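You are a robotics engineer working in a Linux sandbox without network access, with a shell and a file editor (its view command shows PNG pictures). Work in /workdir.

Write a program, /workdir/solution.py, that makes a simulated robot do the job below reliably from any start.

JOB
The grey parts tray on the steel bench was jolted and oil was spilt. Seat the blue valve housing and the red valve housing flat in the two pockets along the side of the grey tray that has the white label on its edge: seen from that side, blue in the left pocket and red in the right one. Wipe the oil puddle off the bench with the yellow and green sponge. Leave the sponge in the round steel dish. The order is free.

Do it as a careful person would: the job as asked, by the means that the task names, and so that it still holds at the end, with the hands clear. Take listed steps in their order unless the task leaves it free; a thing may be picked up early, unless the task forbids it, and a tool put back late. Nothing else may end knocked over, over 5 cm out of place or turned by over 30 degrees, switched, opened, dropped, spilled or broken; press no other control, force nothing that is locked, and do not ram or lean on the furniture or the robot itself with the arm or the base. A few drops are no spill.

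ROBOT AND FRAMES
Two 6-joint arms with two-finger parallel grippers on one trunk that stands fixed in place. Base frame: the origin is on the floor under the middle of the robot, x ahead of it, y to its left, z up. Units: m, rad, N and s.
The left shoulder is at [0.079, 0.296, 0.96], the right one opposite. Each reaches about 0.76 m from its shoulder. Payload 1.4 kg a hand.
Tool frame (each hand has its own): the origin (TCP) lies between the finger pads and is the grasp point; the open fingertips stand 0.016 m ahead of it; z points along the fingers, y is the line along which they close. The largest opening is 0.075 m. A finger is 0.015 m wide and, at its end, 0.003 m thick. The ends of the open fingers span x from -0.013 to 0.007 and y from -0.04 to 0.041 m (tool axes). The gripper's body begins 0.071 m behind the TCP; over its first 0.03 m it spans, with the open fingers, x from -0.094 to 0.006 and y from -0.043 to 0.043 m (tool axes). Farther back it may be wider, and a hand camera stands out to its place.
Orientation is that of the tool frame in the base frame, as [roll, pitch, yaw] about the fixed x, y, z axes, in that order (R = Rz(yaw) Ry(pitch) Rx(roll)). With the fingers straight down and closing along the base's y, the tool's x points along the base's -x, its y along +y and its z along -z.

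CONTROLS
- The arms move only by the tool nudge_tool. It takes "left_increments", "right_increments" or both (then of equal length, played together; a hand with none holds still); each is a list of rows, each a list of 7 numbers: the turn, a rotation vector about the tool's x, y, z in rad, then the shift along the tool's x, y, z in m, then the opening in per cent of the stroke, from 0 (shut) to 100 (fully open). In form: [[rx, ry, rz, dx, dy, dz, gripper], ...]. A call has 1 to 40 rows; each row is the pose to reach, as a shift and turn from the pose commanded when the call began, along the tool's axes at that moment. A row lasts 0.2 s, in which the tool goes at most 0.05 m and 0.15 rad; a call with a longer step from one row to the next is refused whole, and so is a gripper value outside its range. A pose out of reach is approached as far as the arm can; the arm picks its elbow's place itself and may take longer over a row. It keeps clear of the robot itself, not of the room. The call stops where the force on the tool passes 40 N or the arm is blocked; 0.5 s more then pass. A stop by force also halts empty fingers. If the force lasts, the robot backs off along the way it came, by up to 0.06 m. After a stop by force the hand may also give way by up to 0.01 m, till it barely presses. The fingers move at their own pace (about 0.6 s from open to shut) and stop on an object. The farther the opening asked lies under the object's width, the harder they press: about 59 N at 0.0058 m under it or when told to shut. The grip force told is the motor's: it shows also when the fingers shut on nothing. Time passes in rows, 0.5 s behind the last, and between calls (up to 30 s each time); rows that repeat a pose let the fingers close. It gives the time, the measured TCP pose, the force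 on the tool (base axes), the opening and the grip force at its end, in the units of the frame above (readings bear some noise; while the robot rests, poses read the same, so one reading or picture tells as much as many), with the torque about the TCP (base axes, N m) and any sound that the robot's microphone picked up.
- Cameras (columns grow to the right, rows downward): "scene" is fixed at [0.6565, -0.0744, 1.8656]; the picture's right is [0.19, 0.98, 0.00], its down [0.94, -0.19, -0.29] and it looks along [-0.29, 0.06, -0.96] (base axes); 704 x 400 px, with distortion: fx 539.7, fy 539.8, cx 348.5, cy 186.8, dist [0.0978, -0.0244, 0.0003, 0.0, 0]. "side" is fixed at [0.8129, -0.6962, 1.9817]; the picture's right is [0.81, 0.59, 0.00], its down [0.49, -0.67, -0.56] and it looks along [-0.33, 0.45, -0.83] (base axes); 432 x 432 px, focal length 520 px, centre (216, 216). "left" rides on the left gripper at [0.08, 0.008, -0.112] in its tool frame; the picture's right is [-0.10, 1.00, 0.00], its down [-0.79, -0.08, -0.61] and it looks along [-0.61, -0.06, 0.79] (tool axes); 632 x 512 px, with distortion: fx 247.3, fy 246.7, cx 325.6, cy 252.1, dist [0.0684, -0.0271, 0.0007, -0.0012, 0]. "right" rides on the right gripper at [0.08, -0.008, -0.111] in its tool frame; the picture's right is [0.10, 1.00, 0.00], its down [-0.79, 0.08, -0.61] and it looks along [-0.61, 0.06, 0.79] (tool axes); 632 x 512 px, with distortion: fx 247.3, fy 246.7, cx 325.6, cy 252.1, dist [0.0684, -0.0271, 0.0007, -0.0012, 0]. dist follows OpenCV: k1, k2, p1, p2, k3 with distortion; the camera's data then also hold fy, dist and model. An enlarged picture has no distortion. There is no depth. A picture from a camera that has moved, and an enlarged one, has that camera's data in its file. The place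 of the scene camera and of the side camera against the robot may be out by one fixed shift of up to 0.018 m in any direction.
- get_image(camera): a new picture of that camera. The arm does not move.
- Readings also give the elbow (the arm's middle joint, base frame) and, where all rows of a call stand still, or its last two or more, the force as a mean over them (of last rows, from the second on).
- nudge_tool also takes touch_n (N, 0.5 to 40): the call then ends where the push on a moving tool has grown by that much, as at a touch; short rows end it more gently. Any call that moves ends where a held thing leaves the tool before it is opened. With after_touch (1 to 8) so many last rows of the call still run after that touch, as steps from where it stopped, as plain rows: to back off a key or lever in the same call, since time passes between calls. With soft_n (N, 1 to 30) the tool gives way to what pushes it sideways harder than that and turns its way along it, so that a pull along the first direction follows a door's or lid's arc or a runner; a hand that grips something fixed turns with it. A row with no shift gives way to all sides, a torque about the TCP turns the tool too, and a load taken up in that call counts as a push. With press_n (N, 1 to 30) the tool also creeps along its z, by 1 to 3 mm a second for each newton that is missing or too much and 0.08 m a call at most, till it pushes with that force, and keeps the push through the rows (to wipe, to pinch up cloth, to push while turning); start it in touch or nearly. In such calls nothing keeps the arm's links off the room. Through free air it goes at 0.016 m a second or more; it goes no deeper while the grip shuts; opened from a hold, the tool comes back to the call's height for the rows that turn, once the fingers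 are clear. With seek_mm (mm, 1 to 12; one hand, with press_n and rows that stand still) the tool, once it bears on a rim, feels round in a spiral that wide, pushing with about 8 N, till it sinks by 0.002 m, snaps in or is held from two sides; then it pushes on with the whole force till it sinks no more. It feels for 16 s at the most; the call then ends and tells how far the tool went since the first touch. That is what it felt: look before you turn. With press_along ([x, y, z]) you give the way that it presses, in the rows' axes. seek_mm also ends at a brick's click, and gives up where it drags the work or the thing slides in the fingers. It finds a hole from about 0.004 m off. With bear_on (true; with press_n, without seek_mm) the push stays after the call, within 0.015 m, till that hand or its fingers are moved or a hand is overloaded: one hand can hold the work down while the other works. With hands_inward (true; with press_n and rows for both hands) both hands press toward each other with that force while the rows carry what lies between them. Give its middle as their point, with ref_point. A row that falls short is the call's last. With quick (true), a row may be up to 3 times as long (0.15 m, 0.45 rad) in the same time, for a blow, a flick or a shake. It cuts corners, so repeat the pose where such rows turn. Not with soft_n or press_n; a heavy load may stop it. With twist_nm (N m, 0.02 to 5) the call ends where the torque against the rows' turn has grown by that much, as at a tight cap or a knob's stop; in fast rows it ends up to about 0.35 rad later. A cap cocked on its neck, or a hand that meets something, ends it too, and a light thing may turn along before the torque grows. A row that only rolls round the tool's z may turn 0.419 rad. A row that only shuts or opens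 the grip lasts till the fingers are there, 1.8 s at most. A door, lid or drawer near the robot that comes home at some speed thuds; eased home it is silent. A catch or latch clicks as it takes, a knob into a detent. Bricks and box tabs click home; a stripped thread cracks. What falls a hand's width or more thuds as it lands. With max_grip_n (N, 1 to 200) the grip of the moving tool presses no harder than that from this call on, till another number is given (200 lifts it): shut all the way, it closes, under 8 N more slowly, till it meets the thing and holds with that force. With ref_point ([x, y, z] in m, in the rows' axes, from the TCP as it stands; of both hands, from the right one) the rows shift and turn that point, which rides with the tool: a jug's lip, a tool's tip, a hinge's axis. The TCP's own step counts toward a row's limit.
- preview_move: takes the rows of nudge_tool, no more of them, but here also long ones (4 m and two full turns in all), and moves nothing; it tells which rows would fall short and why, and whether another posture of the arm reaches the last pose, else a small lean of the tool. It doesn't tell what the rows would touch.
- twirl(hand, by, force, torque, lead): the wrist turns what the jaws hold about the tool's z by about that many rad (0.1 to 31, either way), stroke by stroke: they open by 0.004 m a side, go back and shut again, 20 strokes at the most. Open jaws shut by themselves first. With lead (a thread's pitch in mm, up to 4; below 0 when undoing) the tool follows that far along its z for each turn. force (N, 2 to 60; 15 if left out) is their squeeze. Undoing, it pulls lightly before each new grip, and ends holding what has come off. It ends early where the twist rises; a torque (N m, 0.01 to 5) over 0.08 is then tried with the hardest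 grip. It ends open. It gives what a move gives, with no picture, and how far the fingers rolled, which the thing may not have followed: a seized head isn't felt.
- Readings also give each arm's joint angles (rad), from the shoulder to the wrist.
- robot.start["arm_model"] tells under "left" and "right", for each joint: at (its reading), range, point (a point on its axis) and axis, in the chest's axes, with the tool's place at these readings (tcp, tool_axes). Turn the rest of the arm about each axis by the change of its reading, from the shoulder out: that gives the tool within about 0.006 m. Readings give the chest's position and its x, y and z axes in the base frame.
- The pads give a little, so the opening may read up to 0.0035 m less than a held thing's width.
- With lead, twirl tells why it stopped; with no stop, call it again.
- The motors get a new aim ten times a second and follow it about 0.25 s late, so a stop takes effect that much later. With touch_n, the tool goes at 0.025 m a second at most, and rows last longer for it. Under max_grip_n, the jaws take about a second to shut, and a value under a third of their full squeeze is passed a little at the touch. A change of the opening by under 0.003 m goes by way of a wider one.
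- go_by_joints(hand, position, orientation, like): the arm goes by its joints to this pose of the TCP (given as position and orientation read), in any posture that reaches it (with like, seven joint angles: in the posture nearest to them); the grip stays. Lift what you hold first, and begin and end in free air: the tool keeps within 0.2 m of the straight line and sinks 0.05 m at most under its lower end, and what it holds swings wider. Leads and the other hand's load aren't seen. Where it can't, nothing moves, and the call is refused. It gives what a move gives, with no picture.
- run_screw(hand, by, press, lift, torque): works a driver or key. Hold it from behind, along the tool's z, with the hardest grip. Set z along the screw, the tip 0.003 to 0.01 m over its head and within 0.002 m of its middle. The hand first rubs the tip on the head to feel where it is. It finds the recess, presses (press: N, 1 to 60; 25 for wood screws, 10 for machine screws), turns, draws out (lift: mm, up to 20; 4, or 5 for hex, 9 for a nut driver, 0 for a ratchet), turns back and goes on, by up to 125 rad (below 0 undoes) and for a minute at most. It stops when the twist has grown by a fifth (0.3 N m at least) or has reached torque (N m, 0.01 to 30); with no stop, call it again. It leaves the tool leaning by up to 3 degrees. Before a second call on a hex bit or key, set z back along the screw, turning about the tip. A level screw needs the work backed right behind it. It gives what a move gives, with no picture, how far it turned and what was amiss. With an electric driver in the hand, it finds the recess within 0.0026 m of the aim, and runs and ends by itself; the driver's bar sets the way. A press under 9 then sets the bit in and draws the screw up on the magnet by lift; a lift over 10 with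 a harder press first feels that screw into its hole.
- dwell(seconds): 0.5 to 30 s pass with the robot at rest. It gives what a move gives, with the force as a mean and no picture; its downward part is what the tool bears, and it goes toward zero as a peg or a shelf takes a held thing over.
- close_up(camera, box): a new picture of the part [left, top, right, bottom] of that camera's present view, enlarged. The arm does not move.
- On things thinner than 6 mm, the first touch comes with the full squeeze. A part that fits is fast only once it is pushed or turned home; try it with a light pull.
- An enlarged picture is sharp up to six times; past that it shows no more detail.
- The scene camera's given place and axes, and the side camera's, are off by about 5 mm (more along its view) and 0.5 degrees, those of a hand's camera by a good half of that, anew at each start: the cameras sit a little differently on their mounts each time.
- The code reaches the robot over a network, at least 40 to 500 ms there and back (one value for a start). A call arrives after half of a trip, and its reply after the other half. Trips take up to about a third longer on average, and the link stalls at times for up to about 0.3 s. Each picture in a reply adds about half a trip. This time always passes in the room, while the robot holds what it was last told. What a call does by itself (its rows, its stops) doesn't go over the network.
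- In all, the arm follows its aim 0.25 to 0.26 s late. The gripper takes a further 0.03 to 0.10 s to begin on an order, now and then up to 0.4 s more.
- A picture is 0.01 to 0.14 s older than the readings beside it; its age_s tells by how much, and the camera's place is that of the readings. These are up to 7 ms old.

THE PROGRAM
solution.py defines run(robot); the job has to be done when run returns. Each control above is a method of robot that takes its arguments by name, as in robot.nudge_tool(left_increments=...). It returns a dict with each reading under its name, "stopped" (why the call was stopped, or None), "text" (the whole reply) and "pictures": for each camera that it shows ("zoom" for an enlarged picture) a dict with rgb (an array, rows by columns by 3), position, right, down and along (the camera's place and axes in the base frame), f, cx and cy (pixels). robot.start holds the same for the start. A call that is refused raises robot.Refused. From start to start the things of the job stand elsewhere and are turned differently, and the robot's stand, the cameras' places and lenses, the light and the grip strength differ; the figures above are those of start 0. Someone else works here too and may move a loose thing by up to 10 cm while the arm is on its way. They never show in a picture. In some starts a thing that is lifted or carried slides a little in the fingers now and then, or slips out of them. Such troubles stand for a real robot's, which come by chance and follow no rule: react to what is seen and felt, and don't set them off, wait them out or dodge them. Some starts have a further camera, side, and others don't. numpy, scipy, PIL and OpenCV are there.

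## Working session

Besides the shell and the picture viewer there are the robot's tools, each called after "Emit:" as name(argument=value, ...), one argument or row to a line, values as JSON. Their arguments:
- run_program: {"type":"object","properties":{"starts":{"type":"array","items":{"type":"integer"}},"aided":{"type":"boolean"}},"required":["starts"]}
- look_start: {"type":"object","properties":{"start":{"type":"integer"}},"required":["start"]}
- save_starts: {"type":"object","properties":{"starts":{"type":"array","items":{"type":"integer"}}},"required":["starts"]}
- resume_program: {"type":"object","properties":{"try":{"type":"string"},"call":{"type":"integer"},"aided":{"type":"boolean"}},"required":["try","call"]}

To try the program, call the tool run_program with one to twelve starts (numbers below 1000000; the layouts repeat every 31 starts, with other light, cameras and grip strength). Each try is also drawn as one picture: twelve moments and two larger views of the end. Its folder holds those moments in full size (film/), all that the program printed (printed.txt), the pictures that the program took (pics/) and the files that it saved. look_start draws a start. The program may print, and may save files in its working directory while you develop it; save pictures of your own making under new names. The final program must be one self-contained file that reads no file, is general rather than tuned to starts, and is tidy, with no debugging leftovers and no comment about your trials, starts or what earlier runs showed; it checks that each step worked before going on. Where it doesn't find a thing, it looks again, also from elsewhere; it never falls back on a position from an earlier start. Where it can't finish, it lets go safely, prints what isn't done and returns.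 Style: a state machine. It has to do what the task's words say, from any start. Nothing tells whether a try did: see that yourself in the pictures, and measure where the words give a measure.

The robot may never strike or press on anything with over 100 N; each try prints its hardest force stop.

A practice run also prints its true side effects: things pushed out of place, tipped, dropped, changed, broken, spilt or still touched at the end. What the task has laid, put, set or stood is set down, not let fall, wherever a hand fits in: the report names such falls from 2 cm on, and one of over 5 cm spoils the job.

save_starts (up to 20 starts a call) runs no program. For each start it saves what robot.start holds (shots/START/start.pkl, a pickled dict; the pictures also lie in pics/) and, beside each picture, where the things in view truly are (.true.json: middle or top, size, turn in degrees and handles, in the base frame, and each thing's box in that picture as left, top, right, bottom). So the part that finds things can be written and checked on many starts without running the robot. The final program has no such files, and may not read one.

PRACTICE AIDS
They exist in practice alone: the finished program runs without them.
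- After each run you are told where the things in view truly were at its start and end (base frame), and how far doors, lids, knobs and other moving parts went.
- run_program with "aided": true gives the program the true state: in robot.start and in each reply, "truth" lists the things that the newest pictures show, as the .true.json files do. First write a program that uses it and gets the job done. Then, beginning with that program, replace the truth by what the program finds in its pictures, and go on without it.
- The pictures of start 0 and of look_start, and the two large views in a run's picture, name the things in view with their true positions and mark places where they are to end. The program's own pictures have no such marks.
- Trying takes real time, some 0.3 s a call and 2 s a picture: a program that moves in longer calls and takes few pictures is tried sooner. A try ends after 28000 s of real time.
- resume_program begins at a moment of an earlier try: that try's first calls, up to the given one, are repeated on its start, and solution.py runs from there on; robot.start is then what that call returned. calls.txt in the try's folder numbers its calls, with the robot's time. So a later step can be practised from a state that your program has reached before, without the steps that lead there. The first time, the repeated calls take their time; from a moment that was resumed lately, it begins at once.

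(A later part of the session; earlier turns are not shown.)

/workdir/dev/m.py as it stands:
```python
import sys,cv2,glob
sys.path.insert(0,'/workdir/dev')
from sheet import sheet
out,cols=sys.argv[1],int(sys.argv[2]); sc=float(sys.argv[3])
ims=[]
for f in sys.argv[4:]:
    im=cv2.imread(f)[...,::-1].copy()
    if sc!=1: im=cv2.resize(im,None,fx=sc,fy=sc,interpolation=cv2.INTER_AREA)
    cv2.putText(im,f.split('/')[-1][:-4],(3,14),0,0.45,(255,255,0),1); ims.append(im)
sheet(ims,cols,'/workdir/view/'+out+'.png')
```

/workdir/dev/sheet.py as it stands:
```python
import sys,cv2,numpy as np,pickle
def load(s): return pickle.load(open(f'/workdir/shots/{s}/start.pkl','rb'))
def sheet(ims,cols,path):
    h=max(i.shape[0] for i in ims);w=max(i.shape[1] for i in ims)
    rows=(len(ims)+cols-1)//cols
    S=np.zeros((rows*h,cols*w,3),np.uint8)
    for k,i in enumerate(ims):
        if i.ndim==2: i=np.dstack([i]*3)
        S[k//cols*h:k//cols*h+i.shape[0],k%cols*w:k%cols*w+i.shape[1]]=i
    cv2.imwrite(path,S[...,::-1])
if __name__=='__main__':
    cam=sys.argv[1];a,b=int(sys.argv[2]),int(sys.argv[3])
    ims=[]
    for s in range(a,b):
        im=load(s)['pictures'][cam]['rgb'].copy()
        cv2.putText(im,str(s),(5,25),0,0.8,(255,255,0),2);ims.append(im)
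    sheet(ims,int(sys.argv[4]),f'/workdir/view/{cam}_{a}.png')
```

Emit:
run_program(
  starts=[205,164,166,167,171,177,236],
)

```text
start 205: the program ran to its end; ended at 192 s after 130 calls; force stops 0; side effects: none; picture: runs/042_start205/film.png
truly, at the start (base frame, m): valve housing middle [0.475, 0.08, 0.811], turned -49.0 degrees; grey tray first pocket top [0.524, 0.327, 0.808], turned -90.0 degrees; valve housing middle [0.59, 0.094, 0.811], turned -38.0 degrees; grey tray second pocket top [0.524, 0.233, 0.808], turned -90.0 degrees; sponge middle [0.469, -0.012, 0.816]; screw dish top [0.487, -0.319, 0.814], turned 89.0 degrees; steel parts dish middle [0.487, -0.319, 0.821], turned 89.0 degrees; part tray middle [0.56, 0.28, 0.808], turned -90.0 degrees; valve housing middle [0.596, 0.233, 0.819], turned -90.0 degrees; valve housing middle [0.596, 0.327, 0.819], turned -90.0 degrees
truly, at the end (base frame, m): valve housing middle [0.525, 0.328, 0.819], turned -90.0 degrees; grey tray first pocket top [0.524, 0.327, 0.808], turned -90.0 degrees; valve housing middle [0.524, 0.236, 0.819], turned -90.0 degrees; grey tray second pocket top [0.524, 0.233, 0.808], turned -90.0 degrees; sponge middle [0.493, -0.319, 0.83]; screw dish top [0.487, -0.319, 0.814], turned 90.0 degrees; steel parts dish middle [0.487, -0.319, 0.821], turned 90.0 degrees
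truly, parts that move: cell lamp switch turns from 0 (shut) to 90 (open) degrees: 90 at the start, 90 to 90 on the way, 90 at the end; start button slides from 0 (shut) to 4 (open) mm: -0 at the start, -0 to -0 on the way, -0 at the end; reset button slides from 0 (shut) to 4 (open) mm: -0 at the start, -0 to -0 on the way, -0 at the end; tools drawer slides from 0 (shut) to 400 (open) mm: 0 at the start, 0 to 0 on the way, 0 at the end; spares drawer slides from 0 (shut) to 400 (open) mm: 0 at the start, 0 to 0 on the way, 0 at the end
The job is done.
calls 130 clock 191.9 cpu 29

start 164: the program ran to its end; ended at 208 s after 133 calls; force stops 0; side effects: none; picture: runs/042_start164/film.png
truly, at the start (base frame, m): valve housing middle [0.389, 0.164, 0.811], turned -161.0 degrees; grey tray first pocket top [0.474, 0.377, 0.808], turned -90.0 degrees; valve housing middle [0.536, 0.165, 0.811], turned 52.0 degrees; grey tray second pocket top [0.474, 0.283, 0.808], turned -90.0 degrees; sponge middle [0.569, 0.021, 0.816]; screw dish top [0.473, -0.367, 0.814], turned -8.0 degrees; part tray middle [0.51, 0.33, 0.808], turned -90.0 degrees; valve housing middle [0.546, 0.283, 0.819], turned -90.0 degrees; valve housing middle [0.546, 0.377, 0.819], turned -90.0 degrees; steel parts dish middle [0.473, -0.367, 0.821], turned -8.0 degrees; part tray middle [0.712, 0.15, 0.808], turned -92.0 degrees
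truly, at the end (base frame, m): valve housing middle [0.473, 0.376, 0.819], turned -89.0 degrees; grey tray first pocket top [0.474, 0.377, 0.808], turned -90.0 degrees; valve housing middle [0.475, 0.282, 0.819], turned -90.0 degrees; grey tray second pocket top [0.474, 0.283, 0.808], turned -90.0 degrees; sponge middle [0.477, -0.367, 0.83]; screw dish top [0.473, -0.367, 0.814], turned -8.0 degrees; steel parts dish middle [0.473, -0.367, 0.821], turned -8.0 degrees; part tray middle [0.51, 0.33, 0.808], turned -90.0 degrees; valve housing middle [0.546, 0.377, 0.819], turned -90.0 degrees; valve housing middle [0.546, 0.283, 0.819], turned -90.0 degrees
truly, parts that move: cell lamp switch turns from 0 (shut) to 90 (open) degrees: 90 at the start, 90 to 90 on the way, 90 at the end; start button slides from 0 (shut) to 4 (open) mm: -0 at the start, -0 to -0 on the way, -0 at the end; reset button slides from 0 (shut) to 4 (open) mm: -0 at the start, -0 to -0 on the way, -0 at the end; test button slides from 0 (shut) to 4 (open) mm: -0 at the start, -0 to -0 on the way, -0 at the end; tools drawer slides from 0 (shut) to 400 (open) mm: 0 at the start, 0 to 0 on the way, 0 at the end
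The job is done.
calls 133 clock 207.7 cpu 27

start 166: the program ran to its end; ended at 201 s after 133 calls; force stops 0; side effects: none; picture: runs/042_start166/film.png
truly, at the start (base frame, m): valve housing middle [0.425, 0.069, 0.811], turned 59.0 degrees; grey tray first pocket top [0.424, 0.327, 0.808], turned -90.0 degrees; valve housing middle [0.519, 0.091, 0.811], turned 41.0 degrees; grey tray second pocket top [0.424, 0.233, 0.808], turned -90.0 degrees; sponge middle [0.502, -0.046, 0.816]; screw dish top [0.469, -0.423, 0.814], turned -34.0 degrees; part tray middle [0.46, 0.28, 0.808], turned -90.0 degrees; valve housing middle [0.496, 0.233, 0.819], turned -90.0 degrees; valve housing middle [0.496, 0.327, 0.819], turned -90.0 degrees; steel parts dish middle [0.469, -0.423, 0.821], turned -34.0 degrees; code reader middle [0.674, -0.199, 0.883], turned -160.0 degrees; part tray middle [0.662, 0.1, 0.808], turned -92.0 degrees; dust plug middle [0.698, 0.159, 0.835], turned -92.0 degrees; dust plug middle [0.695, 0.065, 0.835], turned -92.0 degrees; valve housing middle [0.7, 0.146, 0.819], turned -92.0 degrees
truly, at the end (base frame, m): valve housing middle [0.425, 0.328, 0.819], turned -90.0 degrees; grey tray first pocket top [0.424, 0.327, 0.808], turned -90.0 degrees; valve housing middle [0.424, 0.23, 0.819], turned -90.0 degrees; grey tray second pocket top [0.424, 0.233, 0.808], turned -90.0 degrees; sponge middle [0.469, -0.423, 0.83]; screw dish top [0.469, -0.423, 0.814], turned -34.0 degrees; steel parts dish middle [0.469, -0.423, 0.821], turned -34.0 degrees; valve housing middle [0.496, 0.327, 0.819], turned -90.0 degrees; part tray middle [0.46, 0.28, 0.808], turned -90.0 degrees; valve housing middle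 [0.496, 0.233, 0.819], turned -90.0 degrees; tools drawer middle [0.483, -0.399, 0.647], slid to 0.0 (shut 0.0, open 0.4); cell lamp switch middle [0.645, 0.482, 0.867], turned to 90.0 degrees (shut 0.0, open 90.0); start button middle [0.645, 0.532, 0.862], slid to -0.0 (shut 0.0, open 0.004)
truly, parts that move: cell lamp switch turns from 0 (shut) to 90 (open) degrees: 90 at the start, 90 to 90 on the way, 90 at the end; start button slides from 0 (shut) to 4 (open) mm: -0 at the start, -0 to -0 on the way, -0 at the end; tools drawer slides from 0 (shut) to 400 (open) mm: 0 at the start, 0 to 0 on the way, 0 at the end; reset button slides from 0 (shut) to 4 (open) mm: -0 at the start, -0 to -0 on the way, -0 at the end; shuttle switch turns from 0 (shut) to 90 (open) degrees: 0 at the start, 0 to 0 on the way, 0 at the end
The job is done.
calls 133 clock 201.3 cpu 24

start 167: the program ran to its end; ended at 244 s after 144 calls; force stops 0; side effects: none; picture: runs/042_start167/film.png
truly, at the start (base frame, m): valve housing middle [0.449, 0.1, 0.811], turned -9.0 degrees; grey tray first pocket top [0.474, 0.327, 0.808], turned -90.0 degrees; valve housing middle [0.536, 0.1, 0.811], turned -12.0 degrees; grey tray second pocket top [0.474, 0.233, 0.808], turned -90.0 degrees; sponge middle [0.618, -0.081, 0.816]; screw dish top [0.491, -0.351, 0.814], turned 166.0 degrees; part tray middle [0.51, 0.28, 0.808], turned -90.0 degrees; valve housing middle [0.546, 0.233, 0.819], turned -90.0 degrees; valve housing middle [0.546, 0.327, 0.819], turned -90.0 degrees; steel parts dish middle [0.491, -0.351, 0.821], turned 166.0 degrees
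truly, at the end (base frame, m): valve housing middle [0.473, 0.327, 0.819], turned -90.0 degrees; grey tray first pocket top [0.474, 0.327, 0.808], turned -90.0 degrees; valve housing middle [0.474, 0.234, 0.819], turned -90.0 degrees; grey tray second pocket top [0.474, 0.233, 0.808], turned -90.0 degrees; sponge middle [0.49, -0.352, 0.83]; screw dish top [0.491, -0.351, 0.814], turned 166.0 degrees; steel parts dish middle [0.491, -0.351, 0.821], turned 166.0 degrees; part tray middle [0.51, 0.28, 0.808], turned -90.0 degrees; valve housing middle [0.546, 0.327, 0.819], turned -90.0 degrees
truly, parts that move: cell lamp switch turns from 0 (shut) to 90 (open) degrees: 90 at the start, 90 to 90 on the way, 90 at the end; start button slides from 0 (shut) to 4 (open) mm: -0 at the start, -0 to -0 on the way, -0 at the end; reset button slides from 0 (shut) to 4 (open) mm: -0 at the start, -0 to -0 on the way, -0 at the end; gauge plunger slides from 0 (shut) to 29 (open) mm: -0 at the start, -0 to -0 on the way, -0 at the end; test button slides from 0 (shut) to 4 (open) mm: -0 at the start, -0 to -0 on the way, -0 at the end; tools drawer slides from 0 (shut) to 400 (open) mm: 0 at the start, 0 to 0 on the way, 0 at the end; spares drawer slides from 0 (shut) to 400 (open) mm: 0 at the start, 0 to 0 on the way, 0 at the end
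SEAT: the blue housing is not in the fingers
The job is done.
calls 144 clock 243.8 cpu 35

start 171: the program ran to its end; ended at 182 s after 125 calls; force stops 0; side effects: none; picture: runs/042_start171/film.png
truly, at the start (base frame, m): valve housing middle [0.414, 0.125, 0.811], turned 160.0 degrees; grey tray first pocket top [0.424, 0.327, 0.808], turned -90.0 degrees; valve housing middle [0.487, 0.107, 0.811], turned 93.0 degrees; grey tray second pocket top [0.424, 0.233, 0.808], turned -90.0 degrees; sponge middle [0.557, -0.07, 0.816]; screw dish top [0.422, -0.387, 0.814], turned -12.0 degrees; valve housing middle [0.496, 0.233, 0.819], turned -90.0 degrees; part tray middle [0.46, 0.28, 0.808], turned -90.0 degrees; valve housing middle [0.496, 0.327, 0.819], turned -90.0 degrees; steel parts dish middle [0.422, -0.387, 0.821], turned -12.0 degrees; part tray middle [0.662, 0.1, 0.808], turned -92.0 degrees; dust plug middle [0.698, 0.159, 0.835], turned -92.0 degrees; dust plug middle [0.695, 0.065, 0.835], turned -92.0 degrees; valve housing middle [0.7, 0.146, 0.819], turned -92.0 degrees; code reader middle [0.674, -0.199, 0.883], turned -160.0 degrees; valve housing middle [0.696, 0.052, 0.819], turned -92.0 degrees
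truly, at the end (base frame, m): valve housing middle [0.424, 0.328, 0.819], turned -90.0 degrees; grey tray first pocket top [0.424, 0.327, 0.808], turned -90.0 degrees; valve housing middle [0.425, 0.233, 0.819], turned -90.0 degrees; grey tray second pocket top [0.424, 0.233, 0.808], turned -90.0 degrees; sponge middle [0.425, -0.387, 0.83]; screw dish top [0.422, -0.387, 0.814], turned -12.0 degrees; steel parts dish middle [0.422, -0.387, 0.821], turned -12.0 degrees; valve housing middle [0.496, 0.327, 0.819], turned -90.0 degrees; part tray middle [0.46, 0.28, 0.808], turned -90.0 degrees; valve housing middle [0.496, 0.233, 0.819], turned -90.0 degrees; cell lamp switch middle [0.645, 0.482, 0.867], turned to 90.0 degrees (shut 0.0, open 90.0); start button middle [0.645, 0.532, 0.862], slid to -0.0 (shut 0.0, open 0.004); tools drawer middle [0.483, -0.399, 0.647], slid to 0.0 (shut 0.0, open 0.4); reset button middle [0.645, 0.578, 0.862], slid to -0.0 (shut 0.0, open 0.004)
truly, parts that move: cell lamp switch turns from 0 (shut) to 90 (open) degrees: 90 at the start, 90 to 90 on the way, 90 at the end; start button slides from 0 (shut) to 4 (open) mm: -0 at the start, -0 to -0 on the way, -0 at the end; tools drawer slides from 0 (shut) to 400 (open) mm: 0 at the start, 0 to 0 on the way, 0 at the end; reset button slides from 0 (shut) to 4 (open) mm: -0 at the start, -0 to -0 on the way, -0 at the end
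The job is done.
calls 125 clock 182.1 cpu 20

start 177: the program ran to its end; ended at 274 s after 138 calls; force stops 0; side effects: none; picture: runs/042_start177/film.png
truly, at the start (base frame, m): valve housing middle [0.401, 0.16, 0.811], turned 121.0 degrees; grey tray first pocket top [0.424, 0.377, 0.808], turned -90.0 degrees; valve housing middle [0.522, 0.158, 0.811], turned -105.0 degrees; grey tray second pocket top [0.424, 0.283, 0.808], turned -90.0 degrees; sponge middle [0.53, -0.027, 0.816]; screw dish top [0.472, -0.389, 0.814], turned -52.0 degrees; valve housing middle [0.496, 0.283, 0.819], turned -90.0 degrees; part tray middle [0.46, 0.33, 0.808], turned -90.0 degrees; valve housing middle [0.496, 0.377, 0.819], turned -90.0 degrees; part tray middle [0.662, 0.15, 0.808], turned -92.0 degrees; dust plug middle [0.698, 0.209, 0.835], turned -92.0 degrees; valve housing middle [0.7, 0.196, 0.819], turned -92.0 degrees; dust plug middle [0.695, 0.115, 0.835], turned -92.0 degrees; steel parts dish middle [0.472, -0.389, 0.821], turned -52.0 degrees; code reader middle [0.674, -0.149, 0.883], turned -160.0 degrees; valve housing middle [0.696, 0.102, 0.819], turned -92.0 degrees
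truly, at the end (base frame, m): valve housing middle [0.424, 0.376, 0.819], turned -90.0 degrees; grey tray first pocket top [0.424, 0.377, 0.808], turned -90.0 degrees; valve housing middle [0.424, 0.283, 0.819], turned -90.0 degrees; grey tray second pocket top [0.424, 0.283, 0.808], turned -90.0 degrees; sponge middle [0.474, -0.387, 0.83]; screw dish top [0.472, -0.389, 0.814], turned -52.0 degrees; steel parts dish middle [0.472, -0.389, 0.821], turned -52.0 degrees; part tray middle [0.46, 0.33, 0.808], turned -90.0 degrees; valve housing middle [0.496, 0.377, 0.819], turned -90.0 degrees; valve housing middle [0.496, 0.283, 0.819], turned -90.0 degrees; cell lamp switch middle [0.645, 0.532, 0.867], turned to 90.0 degrees (shut 0.0, open 90.0); tools drawer middle [0.483, -0.349, 0.647], slid to 0.0 (shut 0.0, open 0.4)
truly, parts that move: cell lamp switch turns from 0 (shut) to 90 (open) degrees: 90 at the start, 90 to 90 on the way, 90 at the end; start button slides from 0 (shut) to 4 (open) mm: -0 at the start, -0 to -0 on the way, -0 at the end; reset button slides from 0 (shut) to 4 (open) mm: -0 at the start, -0 to -0 on the way, -0 at the end; tools drawer slides from 0 (shut) to 400 (open) mm: 0 at the start, 0 to 0 on the way, 0 at the end
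APPROACH: the red housing is not where it was seen before
The job is done.
calls 138 clock 270.9 cpu 33

start 236: the program ran to its end; ended at 202 s after 120 calls; force stops 0; side effects: none; picture: runs/042_start236/film.png
truly, at the start (base frame, m): valve housing middle [0.475, 0.08, 0.811], turned -49.0 degrees; grey tray first pocket top [0.524, 0.327, 0.808], turned -90.0 degrees; valve housing middle [0.59, 0.094, 0.811], turned -38.0 degrees; grey tray second pocket top [0.524, 0.233, 0.808], turned -90.0 degrees; sponge middle [0.469, -0.012, 0.816]; screw dish top [0.487, -0.319, 0.814], turned 89.0 degrees; part tray middle [0.56, 0.28, 0.808], turned -90.0 degrees; valve housing middle [0.596, 0.233, 0.819], turned -90.0 degrees; steel parts dish middle [0.487, -0.319, 0.821], turned 89.0 degrees; valve housing middle [0.596, 0.327, 0.819], turned -90.0 degrees
truly, at the end (base frame, m): valve housing middle [0.525, 0.328, 0.819], turned -90.0 degrees; grey tray first pocket top [0.524, 0.327, 0.808], turned -90.0 degrees; valve housing middle [0.524, 0.235, 0.819], turned -90.0 degrees; grey tray second pocket top [0.524, 0.233, 0.808], turned -90.0 degrees; sponge middle [0.487, -0.315, 0.83]; screw dish top [0.487, -0.319, 0.814], turned 89.0 degrees; steel parts dish middle [0.487, -0.319, 0.821], turned 89.0 degrees
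truly, parts that move: cell lamp switch turns from 0 (shut) to 90 (open) degrees: 90 at the start, 90 to 90 on the way, 90 at the end; start button slides from 0 (shut) to 4 (open) mm: -0 at the start, -0 to -0 on the way, -0 at the end; reset button slides from 0 (shut) to 4 (open) mm: -0 at the start, -0 to -0 on the way, -0 at the end; tools drawer slides from 0 (shut) to 400 (open) mm: 0 at the start, 0 to 0 on the way, 0 at the end; spares drawer slides from 0 (shut) to 400 (open) mm: 0 at the start, 0 to 0 on the way, 0 at the end
The job is done.
calls 120 clock 201.4 cpu 28
```

```bash
cd /workdir && grep "plan.*sponge\|STATE\|PRINT" runs/042_start205/log.txt | cut -c1-200 | tail -24; for s in 205 164 166 167 171 177 236; do echo == $s; awk '/STATE STOW/{f=1} /STATE (CHECK|SURVEY)/{f=0} f' runs/042_start$s/log.txt | grep -v "load" | tail -8 | cut -c1-170; done
```

```text
[ 12   16.3] STATE APPROACH blue housing
[ 16   25.3] STATE PICK blue housing
[ 25   33.0] STATE SEAT blue housing
[ 36   46.7] STATE SURVEY blue housing
[ 40   54.5] STATE CHOOSE blue housing
[ 40   54.5]    plan right sponge  (470.1,-34.9,800.0) yaw158.1 tilt0.0 tool (466.7,-33.5,826.6) yaw158.1 tilt12.0 open 0.075 base 7.4 9.9   0.2s
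[ 40   54.5] STATE APPROACH red housing
[ 49   68.6] STATE PICK red housing
[ 55   74.1] STATE SEAT red housing
[ 66   87.8] STATE SURVEY red housing
[ 70   95.5] STATE CHOOSE red housing
[ 70   95.5]    plan right sponge  (470.1,-34.9,800.0) yaw158.2 tilt0.0 tool (466.7,-33.5,826.6) yaw158.2 tilt12.0 open 0.075 base 7.4 9.9   0.2s
[ 70   95.5] STATE APPROACH sponge
[ 72  100.6]    plan right sponge  (475.2,-5.6,800.0) yaw156.0 tilt0.0 tool (470.6,-3.5,825.9) yaw156.0 tilt24.0 open 0.075 base 17.8 19.7   0.9s
[ 75  104.2]    plan right sponge  (475.2,-5.6,800.0) yaw156.0 tilt0.0 tool (471.4,-3.9,826.4) yaw156.0 tilt16.0 open 0.075 base 10.6 12.1   0.8s
[ 81  110.1] STATE PICK sponge
[ 86  118.4] STATE WIPE sponge
[114  172.4] STATE STOW sponge
[126  186.2] STATE CHECK_BENCH sponge
[128  188.1] STATE SURVEY sponge
[130  191.9] STATE CHOOSE sponge
[130  191.9] STATE FINISH sponge
[130  191.9] PRINT The job is done.
[130  191.9] PRINT calls 130 clock 191.9 cpu 29
== 205
[119  177.9]  move right 5 (501.3,-342.5,855.4) yaw-179.9 tilt16.8 miss [ 1.4 -0.4  8.9] 0.6 F [1.1, -0.1, 5.4] open 0.0335 9.3  
[120  179.1]  move right 2 (501.3,-341.3,852.6) yaw-179.7 tilt16.9 miss [1.4 0.8 6.1] 0.8 F [-5.4, -0.1, 6.0] open 0.0335 9.9  
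[121  179.9]  move right 1 (501.6,-341.8,852.7) yaw-179.8 tilt17.1 miss [1.7 0.3 6.2] 0.9 F [-5.3, 0.2, 6.3] open 0.0335 10.1  
[122  180.8]  move right 1 (501.8,-342.6,851.9) yaw-179.9 tilt17.1 miss [ 1.9 -0.5  5.4] 0.9 F [-1.6, 0.5, 6.4] open 0.0335 10.5  
[123  182.0]  move right 3 (502.7,-341.1,849.6) yaw-179.7 tilt17.1 miss [2.8 1.  9.1] 0.9 F [-5.6, 0.4, 11.0] open 0.0335 10.5  
[124  183.2]  grip (0.075,) 0.0749 0.1 (502.4,-333.5,850.8) yaw-179.8 tilt17.0 
[125  185.2]  move right 6 (499.4,-335.5,894.1) yaw179.9 tilt15.4 miss [ -3.   -2.  -16.7] 1.8 F [-1.0, 1.2, -3.0] open 0.0749 0.1  
[126  186.2]  move right 2 (500.6,-335.7,902.8) yaw-179.7 tilt16.1 miss [-1.8 -2.2 -8. ] 1.1 F [0.9, 0.7, -3.7] open 0.0749 0.1  
== 164
[123  193.5]    fit steel dish  0.04 OK  s0.91 c1.00 (453.7,-367.8,796.4) yaw-0.6 tilt1.8
[123  193.5]    err right [-23.9  -1.1   1.2] [-1.  -0.2 -3.1]
[124  194.6]  move right 1 (446.6,-368.1,886.0) yaw179.8 tilt15.7 miss [ 0.4 -0.2  1.2] 0.2 F [2.4, -0.6, 2.0] open 0.0336 9.9  
[125  195.4]  move right 1 (445.1,-367.8,880.3) yaw179.9 tilt15.5 miss [-1.1  0.1  0.5] 0.2 F [-0.2, -0.7, 1.8] open 0.0336 9.6  
[126  196.9]  move right 5 (444.9,-368.3,845.1) yaw179.9 tilt15.5 miss [-1.3 -0.4 -0.7] 0.2 F [-0.2, -0.7, 1.3] open 0.0336 9.5  
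[127  197.9]  move right 2 (445.8,-367.7,842.1) yaw179.9 tilt15.5 miss [-0.4  0.2  2.3] 0.2 F [-0.2, -0.9, 2.7] open 0.0336 10.9  
[128  199.4]  grip (0.075,) 0.075 0.0 (445.6,-368.4,839.5) yaw-179.9 tilt15.5 
[129  201.3]  move right 7 (448.1,-368.5,900.1) yaw-180.0 tilt15.8 miss [ 2.5 -0.1  0.6] 0.3 F [2.6, -2.1, -2.6] open 0.075 0.1  
== 166
[123  187.5]    fit steel dish  0.04 OK  s0.93 c1.00 (471.2,-449.5,795.9) yaw-0.8 tilt1.9
[123  187.5]    err right [ -1.4 -19.2   0.8] [ 0.7  0.6 -1.9]
[124  188.7]  move right 1 (466.5,-443.8,888.4) yaw179.9 tilt0.3 miss [-1.2 -0.4  1.3] 0.2 F [2.5, -0.9, 0.9] open 0.035 10.0  
[125  189.4]  move right 1 (468.0,-444.0,882.6) yaw180.0 tilt0.1 miss [ 0.3 -0.6  0.5] 0.2 F [-0.2, -0.9, 1.2] open 0.035 9.9  
[126  191.1]  move right 5 (467.6,-443.7,847.9) yaw180.0 tilt0.2 miss [-0.1 -0.3 -0.2] 0.2 F [1.6, -1.2, 1.8] open 0.035 9.5  
[127  192.0]  move right 2 (467.3,-443.4,844.4) yaw180.0 tilt0.1 miss [-0.4  0.   2.3] 0.1 F [-3.1, 0.0, 1.1] open 0.0352 10.1  
[128  193.2]  grip (0.075,) 0.075 0.1 (466.5,-443.6,842.6) yaw179.9 tilt0.4 
[129  195.2]  move right 7 (466.4,-443.6,902.3) yaw179.9 tilt0.5 miss [-0.1  0.  -0.3] 0.1 F [-1.5, -0.3, -2.3] open 0.075 0.0  
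== 167
[134  228.8]    fit steel dish  0.04 OK  s0.94 c1.00 (511.8,-369.3,795.3) yaw0.5 tilt1.6
[134  228.8]    err right [17.7 -2.9 -0.3] [ 1.6  3.  -4.4]
[135  230.4]  move right 1 (506.4,-356.5,882.5) yaw-179.9 tilt0.3 miss [-1.   0.2 -1.4] 0.4 F [-11.4, 1.1, -1.6] open 0.0369 9.5  
[136  231.2]  move right 1 (507.3,-355.9,878.1) yaw179.9 tilt0.1 miss [-0.1  0.8 -0.8] 0.1 F [5.0, -1.2, 1.0] open 0.0369 9.3  
[137  232.9]  move right 5 (507.8,-356.8,844.9) yaw179.8 tilt0.4 miss [ 0.4 -0.1 -0. ] 0.3 F [2.6, -0.7, 1.9] open 0.0369 9.5  
[138  234.4]  move right 2 (506.8,-357.7,841.1) yaw179.8 tilt0.3 miss [-0.6 -1.   2.2] 0.2 F [-8.6, 1.3, 1.6] open 0.0369 9.3  
[139  235.5]  grip (0.075,) 0.0749 0.0 (506.8,-357.4,841.1) yaw179.9 tilt0.3 
[140  237.4]  move right 6 (508.2,-357.6,900.4) yaw179.9 tilt0.4 miss [ 1.4 -0.2 -0.7] 0.2 F [-1.8, 0.9, -0.6] open 0.0749 0.1  
== 171
[115  167.7]    fit steel dish  0.04 OK  s0.88 c1.00 (412.5,-395.9,796.6) yaw0.7 tilt1.2
[115  167.7]    err right [-11.4 -10.8   0.7] [-0.1  0.  -0.1]
[116  168.9]  move right 1 (407.2,-397.5,886.8) yaw179.8 tilt24.5 miss [-0.4  0.   0.5] 0.3 F [-5.7, 0.6, -0.7] open 0.033 7.3  
[117  169.7]  move right 1 (406.9,-397.5,881.2) yaw-179.8 tilt24.4 miss [-0.7  0.  -0.1] 0.2 F [-1.0, 0.5, 2.1] open 0.033 7.7  
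[118  171.3]  move right 5 (408.1,-398.1,850.0) yaw-179.9 tilt24.4 miss [ 0.5 -0.6  2.7] 0.1 F [0.0, -0.4, 3.4] open 0.033 8.0  
[119  172.5]  move right 3 (408.5,-398.3,846.2) yaw-179.8 tilt24.8 miss [ 0.9 -0.8  4.9] 0.5 F [-1.4, 0.7, 3.8] open 0.0332 8.3  
[120  174.2]  grip (0.075,) 0.0745 0.1 (408.4,-398.4,846.9) yaw-179.8 tilt24.8 
[121  176.2]  move right 7 (409.3,-397.7,904.2) yaw-179.8 tilt25.0 miss [ 0.9  0.7 -2.7] 0.3 F [-1.6, 0.6, -2.9] open 0.0745 0.1  
== 177
[127  252.1]    fit steel dish  0.05 OK  s0.91 c1.00 (459.2,-391.6,795.6) yaw-4.2 tilt3.0
[127  252.1]    err right [-16.6  18.3  -0.2] [0.3 3.2 3.1]
[128  254.6]  move right 1 (455.3,-373.5,885.5) yaw-180.0 tilt0.2 miss [-0.9  1.7 -1.6] 0.3 F [-8.4, 1.9, -1.2] open 0.0367 9.6  
[129  255.8]  move right 1 (458.0,-374.7,881.5) yaw-180.0 tilt0.5 miss [ 1.8  0.5 -0.6] 0.3 F [2.8, -0.8, 1.1] open 0.0367 10.0  
[130  257.8]  move right 5 (456.1,-374.5,848.0) yaw-180.0 tilt0.3 miss [-0.1  0.7 -0.1] 0.1 F [-2.7, 0.4, 1.6] open 0.0367 9.7  
[131  259.3]  move right 2 (456.2,-375.1,844.2) yaw-180.0 tilt0.4 miss [-0.   0.1  2.1] 0.2 F [0.2, 0.8, 3.0] open 0.0367 9.7  
[132  260.6]  grip (0.075,) 0.0748 0.0 (455.8,-375.1,843.7) yaw-180.0 tilt0.3 
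[133  262.8]  move right 6 (456.5,-374.9,904.0) yaw-180.0 tilt0.5 miss [0.7 0.2 0.3] 0.2 F [0.1, -0.1, -2.1] open 0.0748 0.1  
== 236
[110  184.8]    fit steel dish  0.05 OK  s0.80 c1.00 (495.3,-347.9,797.2) yaw-1.4 tilt5.5
[110  184.8]    err right [ 13.2 -24.8  -4. ] [ 0.3  3.8 -0.1]
[111  187.3]  move right 4 (495.0,-340.1,885.0) yaw179.4 tilt24.3 miss [-0.4 -0.7 -0.6] 0.2 F [-6.2, 1.5, -1.0] open 0.0328 7.9  
[112  188.2]  move right 1 (494.8,-338.6,879.4) yaw179.6 tilt23.7 miss [-0.6  0.8 -1.2] 0.4 F [-1.0, 0.0, 0.7] open 0.0328 8.2  
[113  190.0]  move right 5 (496.3,-339.4,851.7) yaw179.5 tilt24.5 miss [0.9 0.  5.1] 0.4 F [-1.6, 0.0, 3.8] open 0.0328 8.3  
[114  191.4]  move right 3 (496.8,-339.5,846.5) yaw179.5 tilt24.8 miss [ 1.4 -0.1  5.9] 0.7 F [-5.8, 0.5, 4.5] open 0.0332 9.2  
[115  193.0]  grip (0.075,) 0.0752 0.0 (494.4,-339.4,838.0) yaw179.5 tilt23.7 
[116  195.2]  move right 7 (494.9,-339.2,902.0) yaw179.5 tilt24.8 miss [0.5 0.2 4. ] 1.1 F [-3.8, 0.1, -3.0] open 0.0752 0.0  
```

```bash
cd /workdir && sed -n '/STATE APPROACH sponge/,/STATE CHECK/p' runs/042_start205/log.txt | cut -c1-190; ls runs/042_start205/*.jpg | tail -14
```

```text
[ 70   95.5] STATE APPROACH sponge
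[ 71  100.6]  move right 18 (463.6,-32.1,893.1) yaw158.2 tilt12.4 miss [ 2.7 -0.9  2.2] 0.4 F [-0.1, -0.7, -1.0] open 0.0749 0.3  
[ 72  100.6]    fit sponge  0.04 OK  s0.96 c1.00 (483.8,-0.2,816.4) yaw155.7 tilt7.4
[ 72  100.6]    err right [  4.2 -12.9 -12.6] [-3.9  6.3 -0. ]
[ 72  100.6]    plan right sponge  (475.2,-5.6,800.0) yaw156.0 tilt0.0 tool (470.6,-3.5,825.9) yaw156.0 tilt24.0 open 0.075 base 17.8 19.7   0.9s
[ 73  102.9]  move right 1 (464.2,-32.3,887.4) yaw159.3 tilt10.0 miss [ 0.6 -0.2  1.9] 0.2 F [-8.8, -5.3, -2.8] open 0.0749 0.0  
[ 74  104.2]  move right 3 (460.3,4.4,893.5) yaw155.8 tilt24.1 miss [0.9 3.  5.1] 0.6 F [3.0, 3.2, 1.0] open 0.0749 0.0  
[ 75  104.2]    fit sponge  0.04 OK  s0.90 c1.00 (455.0,-10.6,789.3) yaw155.8 tilt2.4
[ 75  104.2]    err right [20.2 -9.  -1.7] [-3.3  3.9  0.1]
[ 75  104.2]    plan right sponge  (475.2,-5.6,800.0) yaw156.0 tilt0.0 tool (471.4,-3.9,826.4) yaw156.0 tilt16.0 open 0.075 base 10.6 12.1   0.8s
[ 76  107.3]  move right 6 (471.9,-6.4,857.0) yaw155.8 tilt15.9 miss [ 0.4 -2.5 -2.9] 0.6 F [-3.2, -3.4, -0.3] open 0.0749 0.0  
[ 77  108.2]  move right 1 (470.7,-3.3,857.1) yaw156.1 tilt16.0 miss [-0.8  0.6 -2.8] 0.1 F [-0.8, -0.9, -1.6] open 0.0749 0.1  
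[ 78  108.2]    fit sponge  0.015 OK  s0.63 c1.00 (488.3,-4.4,800.1) yaw155.9 tilt0.8
[ 79  108.2]    fit sponge  0.04 OK  s0.92 c1.00 (485.0,-1.6,807.8) yaw156.0 tilt1.8
[ 79  108.2]    err right [ 11.8 -12.7  -9. ] [-3.7  5.7  0. ]
[ 80  110.1]  move right 2 (473.0,-3.7,862.3) yaw155.7 tilt16.1 miss [1.6 0.3 2.4] 0.4 F [-6.1, -4.8, -0.2] open 0.0749 0.0  
[ 81  110.1]    fit sponge  0.015 OK  s0.90 c1.00 (475.3,-6.3,800.1) yaw155.7 tilt0.1
[ 81  110.1]    err right [ 11.8 -12.   -9.1] [-3.7  5.8  0.3]
[ 81  110.1] STATE PICK sponge
[ 82  112.1]  move right 5 (468.1,-6.0,824.2) yaw156.3 tilt15.7 miss [-3.3 -2.1 -2.2] 0.7 F [-1.9, -1.8, 0.6] open 0.0749 0.2  
[ 83  112.9]  move right 1 (472.8,-4.1,826.5) yaw155.8 tilt16.2 miss [ 1.4 -0.2  0.1] 0.3 F [3.4, 3.5, 1.0] open 0.0749 0.0  
[ 84  117.0]  grip (0.032,) 0.0335 9.3 (473.2,-1.9,828.4) yaw155.9 tilt16.3 
[ 85  118.4]  move right 4 (472.7,-3.5,841.6) yaw156.0 tilt16.0 miss [-0.5 -1.6 -4.8] 0.7 F [0.6, 0.4, -2.3] open 0.0331 8.8  
[ 86  118.4]    load s0.34 c1.00 (475.1,-4.7,815.1) yaw156.0 tilt0.3 inhand [ 4.7  0.  26.2] dturn [-0. -0. -0.]
[ 86  118.4] STATE WIPE sponge
[ 87  120.4]  move right 5 (433.7,-97.2,842.3) yaw179.9 tilt16.1 miss [-1.2 -3.2  0.8] 0.3 F [5.6, 2.6, 0.1] open 0.0331 9.2  
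[ 88  121.8]  move right 4 (434.5,-94.1,828.8) yaw-180.0 tilt16.4 miss [-0.4 -0.1  2.3] 0.3 F [0.9, 1.5, 3.1] open 0.0335 9.2  
[ 89  128.1]  move right 28 (448.2,-100.4,822.1) yaw179.8 tilt19.2 miss [13.7 -6.3 -6.7] 3.1 F [-5.0, -6.3, 3.8] open 0.0335 9.4 {'press_n': 2, 'press_along': [0.2824249146768511, 0.00280415
[ 90  129.4]  move right 3 (441.5,-99.0,833.2) yaw180.0 tilt17.1 miss [ -6.7   1.4 -13.9] 2.1 F [1.5, 0.1, -2.1] open 0.0331 9.1  
[ 91  130.4]  move right 2 (445.1,-97.1,842.4) yaw179.9 tilt17.9 miss [-3.1  3.3 -4.7] 1.5 F [-1.0, -1.2, -3.1] open 0.0331 8.9  
[ 92  131.2]  move right 1 (446.2,-99.5,843.9) yaw179.8 tilt18.4 miss [-2.   0.9 -3.2] 0.9 F [3.8, 3.6, -2.3] open 0.0331 8.8  
[ 93  132.1]  move right 1 (462.4,-90.7,843.8) yaw-180.0 tilt16.7 miss [0.2 3.3 2.3] 0.8 F [-4.6, -1.6, 1.0] open 0.0331 8.7  
[ 94  133.5]  move right 4 (460.7,-92.0,829.3) yaw180.0 tilt16.2 miss [-1.5  2.   2.8] 0.2 F [0.2, 0.1, 3.2] open 0.0331 9.3  
[ 95  139.8]  move right 28 (474.3,-98.4,822.3) yaw179.8 tilt19.2 miss [13.6 -6.4 -7. ] 3.5 F [-4.2, -5.0, 4.5] open 0.0335 9.3 {'press_n': 2, 'press_along': [0.2785950440005852, -0.00303407
[ 96  141.1]  move right 3 (469.4,-96.3,831.3) yaw179.8 tilt17.5 miss [ -4.9   2.1 -16. ] 1.8 F [-0.8, 0.5, -2.0] open 0.0331 9.5  
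[ 97  142.1]  move right 2 (469.9,-95.5,841.0) yaw179.9 tilt17.8 miss [-4.4  2.9 -6.3] 1.4 F [2.7, 1.2, -2.4] open 0.0331 8.5  
[ 98  143.0]  move right 1 (470.5,-95.9,842.5) yaw179.9 tilt18.0 miss [-3.8  2.5 -4.8] 1.2 F [-2.4, -1.3, -1.5] open 0.0331 8.8  
[ 99  143.9]  move right 1 (472.0,-97.2,846.3) yaw179.8 tilt18.5 miss [-2.3  1.2 -1. ] 0.8 F [4.5, 2.4, -2.5] open 0.0331 8.9  
[100  144.7]  move right 1 (490.1,-93.3,844.6) yaw179.6 tilt16.7 miss [0.6 0.7 3.1] 0.8 F [-5.9, -2.9, 0.3] open 0.0331 9.2  
[101  146.2]  move right 4 (488.2,-93.7,829.2) yaw-180.0 tilt16.0 miss [-1.3  0.3  2.7] 0.2 F [-0.7, -0.4, 2.4] open 0.0331 8.7  
[102  152.5]  move right 28 (503.3,-99.8,822.3) yaw179.7 tilt18.8 miss [15.1 -6.1 -6.9] 3.2 F [-5.4, -4.6, 4.7] open 0.0335 9.7 {'press_n': 2, 'press_along': [0.27565696563342146, -0.0012729
[103  153.7]  move right 3 (497.2,-95.4,831.2) yaw-179.5 tilt17.2 miss [ -6.1   4.4 -16.1] 1.8 F [-0.2, -1.1, -1.9] open 0.0331 8.4  
[104  154.7]  move right 2 (497.9,-97.3,837.3) yaw179.8 tilt17.0 miss [ -5.4   2.5 -10. ] 1.8 F [6.1, 3.4, -2.7] open 0.0331 9.0  
[105  155.8]  move right 2 (501.4,-97.7,843.7) yaw179.8 tilt18.0 miss [-1.9  2.1 -3.6] 1.0 F [3.0, 2.3, -1.0] open 0.0331 9.1  
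[106  156.6]  move right 1 (516.2,-92.7,841.6) yaw179.8 tilt16.2 miss [-0.6  1.3  0.1] 0.6 F [-9.1, -4.6, -1.6] open 0.0331 8.8  
[107  158.1]  move right 4 (516.0,-93.3,829.9) yaw180.0 tilt16.0 miss [-0.8  0.7  3.4] 0.3 F [-1.4, 1.3, 2.2] open 0.0331 9.6  
[108  164.4]  move right 28 (531.9,-101.0,822.5) yaw179.6 tilt19.3 miss [15.9 -7.7 -7.4] 3.7 F [-6.1, -4.9, 4.8] open 0.0335 10.2 {'press_n': 2, 'press_along': [0.2757197123955013, -0.003095
[109  165.6]  move right 3 (526.2,-96.6,833.9) yaw179.9 tilt17.3 miss [ -5.7   4.4 -13.6] 2.3 F [3.6, 2.3, -1.0] open 0.0331 8.6  
[110  166.7]  move right 2 (526.6,-98.4,836.6) yaw179.8 tilt17.7 miss [ -5.3   2.6 -10.9] 1.7 F [1.3, 0.1, -1.8] open 0.0331 8.6  
[111  167.8]  move right 2 (530.2,-99.0,844.7) yaw179.7 tilt18.5 miss [-1.7  2.  -2.8] 0.8 F [7.4, 5.0, -1.6] open 0.0331 8.7  
[112  169.1]  move right 3 (527.3,-99.1,875.3) yaw179.8 tilt18.1 miss [-2.9 -0.1 -4.4] 0.4 F [-0.2, 0.3, -2.5] open 0.0331 8.9  
[113  172.4]  move right 13 (482.0,-350.6,883.1) yaw180.0 tilt16.1 miss [-0.1 -0.  -2.4] 0.1 F [7.3, -0.7, 0.4] open 0.0331 9.3  
[114  172.4]    oilnear scene 1707 0
[114  172.4] STATE STOW sponge
[115  173.5]  move right 1 (481.0,-350.4,883.2) yaw179.9 tilt15.9 miss [-1.1  0.2 -2.3] 0.3 F [-2.9, -0.5, -2.6] open 0.0331 8.3  
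[116  173.5]    load s0.17 c0.83 (483.7,-350.4,856.7) yaw179.9 tilt0.3 inhand [ 4.7  0.  26.2] dturn [-0. -0. -0.]
[116  173.5]    fit steel dish  0.04 OK  s0.61 c1.00 (497.8,-336.9,789.5) yaw-0.9 tilt4.6
[116  173.5]    fit steel dish  0.05 OK  s0.65 c1.00 (502.2,-332.7,783.5) yaw0.1 tilt5.4
[116  173.5]    fit steel dish  0.13 BAD s0.51 c1.00 (494.6,-341.5,796.2) yaw-0.1 tilt2.4
[116  173.5]    err right [ 11.8 -12.    8.5] [-9.1  5.4 -0. ]
[117  175.5]  move right 2 (500.9,-342.3,886.3) yaw180.0 tilt16.2 miss [ 1.  -0.2  0.8] 0.1 F [-5.7, 1.5, -2.4] open 0.0331 8.2  
[118  176.3]  move right 1 (499.6,-341.3,880.5) yaw-179.7 tilt15.9 miss [-0.3  0.8 -0. ] 0.3 F [-7.1, 1.0, 0.5] open 0.0331 8.8  
[119  177.9]  move right 5 (501.3,-342.5,855.4) yaw-179.9 tilt16.8 miss [ 1.4 -0.4  8.9] 0.6 F [1.1, -0.1, 5.4] open 0.0335 9.3  
[120  179.1]  move right 2 (501.3,-341.3,852.6) yaw-179.7 tilt16.9 miss [1.4 0.8 6.1] 0.8 F [-5.4, -0.1, 6.0] open 0.0335 9.9  
[121  179.9]  move right 1 (501.6,-341.8,852.7) yaw-179.8 tilt17.1 miss [1.7 0.3 6.2] 0.9 F [-5.3, 0.2, 6.3] open 0.0335 10.1  
[122  180.8]  move right 1 (501.8,-342.6,851.9) yaw-179.9 tilt17.1 miss [ 1.9 -0.5  5.4] 0.9 F [-1.6, 0.5, 6.4] open 0.0335 10.5  
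[123  182.0]  move right 3 (502.7,-341.1,849.6) yaw-179.7 tilt17.1 miss [2.8 1.  9.1] 0.9 F [-5.6, 0.4, 11.0] open 0.0335 10.5  
[124  183.2]  grip (0.075,) 0.0749 0.1 (502.4,-333.5,850.8) yaw-179.8 tilt17.0 
[125  185.2]  move right 6 (499.4,-335.5,894.1) yaw179.9 tilt15.4 miss [ -3.   -2.  -16.7] 1.8 F [-1.0, 1.2, -3.0] open 0.0749 0.1  
[126  186.2]  move right 2 (500.6,-335.7,902.8) yaw-179.7 tilt16.1 miss [-1.8 -2.2 -8. ] 1.1 F [0.9, 0.7, -3.7] open 0.0749 0.1  
[126  186.2] STATE CHECK_BENCH sponge
runs/042_start205/f066_56_grey.jpg
runs/042_start205/f066_58_red.jpg
runs/042_start205/f072_60_sponge.jpg
runs/042_start205/f075_62_sponge.jpg
runs/042_start205/f078_64_sponge.jpg
runs/042_start205/f079_66_sponge.jpg
runs/042_start205/f081_68_sponge.jpg
runs/042_start205/f086_70_load.jpg
runs/042_start205/f114_71_oil.jpg
runs/042_start205/f116_73_load.jpg
runs/042_start205/f116_75_steel.jpg
runs/042_start205/f116_76_steel.jpg
runs/042_start205/f116_77_steel_BAD.jpg
runs/042_start205/f128_78_oil.jpg
```

```bash
cd /workdir && python3 dev/m.py t205b 2 1.0 runs/042_start205/f116_75_steel.jpg runs/042_start205/f116_76_steel.jpg $(ls runs/042_start236/*steel*.jpg | tail -1) $(ls runs/042_start171/*steel*.jpg | tail -1); for f in runs/0[2-4]*/log.txt; do awk -v f=$f '/err right/{if(!s) prev=$0} /STATE STOW/{s=1;best=0} s&&/fit steel dish/{match($0,/s0\.[0-9]+/); v=substr($0,RSTART+1,RLENGTH-1)+0; if(v>best)best=v} s&&/err right/{split(prev,a,"[][]"); split($0,b,"[][]"); print f, best, "|", a[4], "|", b[4], "|", a[6], "|", b[6]; s=0; prev=$0}' $f; done | sed -e 's#runs/##' -e 's#/log.txt##' | sort -k2 -n | head -70
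```

```text
042_start205 0.65 |  11.8 -12.   -9.1 |  11.8 -12.    8.5 | -3.7  5.8  0.3 | -9.1  5.4 -0. 
023_start130 0.78 | -4.9 -5.1 -2.1 | -9.6 -3.3  1.6 | -2.8  0.  -2.8 | -1.1  1.9 -3. 
027_start149 0.78 |  4.2 -2.9 -6.9 | -1.1 -0.9 -2.1 | -2.1  2.4 -0.4 | 1.4 3.1 1.2
027_start145 0.79 |  9.1 13.5 -2.6 |  1.2 18.6  0.8 | -3.   1.4  1.5 |  0.8  3.  -2.3
028_start130 0.8 | -5.2 -3.3 -2.2 | -9.7 -2.8  2.3 | -2.9 -0.  -2.6 | -0.9  1.4 -4.5
042_start236 0.8 |  13.3 -24.8 -12.7 |  13.2 -24.8  -4.  | -4.7  6.1 -0.3 |  0.3  3.8 -0.1
026_start138 0.83 |  -1.9 -10.   -4.4 |  -6.  -13.5   0.5 | -1.7  0.2  4.2 | -0.3  1.4  5. 
023_start128 0.86 |  -1.4 -11.3  -5.  | -9.2 -9.  -1.6 | -3.5  0.9 -1.4 | -2.4  2.2  0.2
026_start137 0.87 | 14.2 14.3 -1.3 |  9.6 10.2  3.7 | -0.6 -1.2  4.7 | -0.9 -1.4  4.1
027_start144 0.87 |   4.6 -14.7  -9.6 |  0.2 -2.  -1.8 | -0.6  5.6 -1.5 |  5.1  3.9 -2.5
021_start98 0.88 | 10.3 11.2 -2.6 | 10.   2.4  2.3 |  1.   0.1 -1.1 |  1.4 -2.7 -1.1
023_start125 0.88 |  22.6 -16.4  -4.6 | 19.6 -8.5  0.6 | -2.6  1.3 -0.7 | -1.4  1.6 -2.8
027_start147 0.88 |  2.4 -2.7 -7.7 | -0.7 -0.  -1.8 | -2.3  2.6  1.5 | 2.2 2.  1.8
042_start171 0.88 | -8.7 -8.5 -2.5 | -11.4 -10.8   0.7 | -0.5  1.2 -0.1 | -0.1  0.  -0.1
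021_start122 0.89 | -8.2 -4.2 -4.2 | -11.6   9.8   0.7 | -2.4  2.7  1.6 |  1.6  1.8 -0.5
023_start127 0.89 |   1.9 -22.2  -5.7 |  -8.9 -11.6   0.  | -3.3  1.2  0.3 |  0.5  2.  -0.1
026_start134 0.89 |  -5.9 -10.9  -3.9 | -12.7  -1.3   3.3 | -1.2  0.9 -4.7 |  2.   1.1 -4. 
023_start124 0.9 | -0.3 -1.4 -2.4 | -1.9  0.8  2.1 |  0.2  1.2 -0.1 |  1.5 -0.8 -0.4
026_start140 0.9 | 14.  -1.7 -1.6 | 12.2 -1.2  0.8 | -0.7  0.9 -0.3 |  0.   0.3 -0.8
026_start141 0.9 | -9.9  4.5 -3.9 | -5.5 -8.   1.8 |  3.5 -0.6 -1.8 |  3.  -4.3 -3.8
026_start143 0.9 | -2.   7.8 -9.7 |  6.3 -1.4 -6.3 | -4.   6.   0.5 | -0.   4.5 -0.1
028_start124 0.9 | -0.2 -1.2 -1.7 | -1.4  1.7  1.9 |  0.2  0.9 -0.1 |  1.2 -0.9  0.7
023_start131 0.91 | -2.3  7.6 -3.4 | -3.8  2.1  0.9 | -0.2 -1.2 -1.3 | -0.2 -1.9 -1.9
026_start139 0.91 |  -2.8 -13.6  -0.9 |  -2.8 -26.   -0.2 |  2.4 -4.7  1.5 | -0.3 -4.9 -0.1
028_start130 0.91 | -10.4  -3.6   2.1 | -10.6  -4.6   1.8 | -1.6  0.2 -7.3 | -1.5 -0.  -7.4
033_start167 0.91 |  20.1 -13.9  -5.7 | 17.4 -2.7 -1.3 | -0.   3.3 -4.5 |  1.2  3.  -4. 
042_start164 0.91 | -21.6   1.6  -2.3 | -23.9  -1.1   1.2 | -2.8 -0.3 -1.7 | -1.  -0.2 -3.1
042_start177 0.91 | -14.9   6.8  -5.4 | -16.6  18.3  -0.2 | -2.8  3.2  3.1 | 0.3 3.2 3.1
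026_start136 0.92 | 10.5 -8.6 -5.5 |  3.8  8.  -1.5 | -0.2  3.4 -6.3 |  1.6  2.3 -6.7
027_start151 0.92 | -16.   -1.6  -3.3 | -14.5  -9.8   1.8 |  0.3 -2.1  0.6 | -0.2 -3.5 -0.3
027_start153 0.92 |  6.8 -3.1 -5.1 | 7.5 9.2 0.8 | -2.   2.1  2.1 | 1.6 1.3 0.5
027_start160 0.92 | -11.1  13.6  -2.2 | -11.9  12.    2.6 |  1.3 -0.1 -0.9 |  1.7 -2.4 -1.5
021_start121 0.93 | -9.  -6.6 -3.5 | -9.5  0.2  1.  | -0.1  0.7 -2.9 |  1.4  0.2 -3.3
026_start132 0.93 |   4.3 -15.1  -3.1 |   5.4 -24.1   9.  | -1.1 -1.2  2.5 | 1.5 0.8 2.4
026_start133 0.93 | -7.3  5.9 -3.6 | -8.2 -0.6  0.8 | -2.4 -0.2 -0.7 | -1.  -0.7 -1.3
042_start166 0.93 |   1.1 -22.3  -3.4 |  -1.4 -19.2   0.8 | -1.2  0.6 -1.3 |  0.7  0.6 -1.9
021_start111 0.94 |  3.8  0.2 -3.  | 2.3 0.9 2.  |  1.1  0.4 -4.9 |  1.9 -1.3 -5.6
021_start115 0.94 | -0.2  4.3 -4.2 | -1.7 15.3  0.9 | -2.7  3.5  2.7 | 0.3 3.7 3.6
023_start126 0.94 | -10.4  22.3  -2.3 | -12.1  19.4  -0.1 | -3.6 -0.7  0.2 | -1.6  0.4 -0.2
023_start129 0.94 |  0.8 -5.1 -2.2 |  1.3 -9.3  2.3 |  1.3  0.2 -1.  |  1.8 -2.2 -1.5
026_start142 0.94 | -6.3 -1.7 -2.1 | -7.6 -8.2  1.1 |  1.2  0.1 -4.4 |  1.6 -1.5 -6.3
027_start146 0.94 |  -5.8 -21.8  -5.1 |  -6.8 -12.9   0.3 | -2.5  3.2  3.5 | 1.1 3.4 3.7
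027_start148 0.94 |  3.  -0.  -2.2 |  2.1 -3.   0.7 |  0.1 -0.7  1.3 |  0.6 -1.6  1.2
027_start150 0.94 | -5.3 -2.4 -1.2 | -0.8 -3.7  1.7 |  0.3 -0.3  2.2 |  1.2 -1.1  2.1
028_start153 0.94 |  6.4 -2.8 -4.7 |  7.7 12.5  0.8 | -2.2  2.1  1.9 | 1.3 1.1 0.7
042_start167 0.94 |  20.  -13.1  -5.3 | 17.7 -2.9 -0.3 |  0.   3.2 -4.6 |  1.6  3.  -4.4
027_start154 0.95 |  2.7  0.6 -6.4 | 3.2 4.9 0.1 | -1.6  1.3  0.7 | -0.3  2.   0.2
028_start124 0.95 | -4.7 -1.2  5.4 | -1.4  1.8  1.7 |  1.2 -1.9 -3.6 |  1.5 -1.2 -3.5
041_start205 0.95 |  -3.5 -31.2   3.  |  -4.2 -33.6   0.8 | -0.7  3.4  0.3 | 1.4 4.6 1.2
026_start135 0.96 | -15.1 -25.7  -4.9 | -18.9 -23.3  -0.2 | -1.2  1.1 -1.6 |  0.6  0.2 -3.3
027_start152 0.96 | -1.9 -6.7 -3.4 | -3.1 -3.3  0.8 | -0.3  0.8 -2.8 |  1.1 -0.1 -3.5
028_start153 0.97 | 4.6 9.4 0.6 | 7.9 9.  0.6 |  1.3 -1.7  0.9 |  1.5  1.1 -0.5
```

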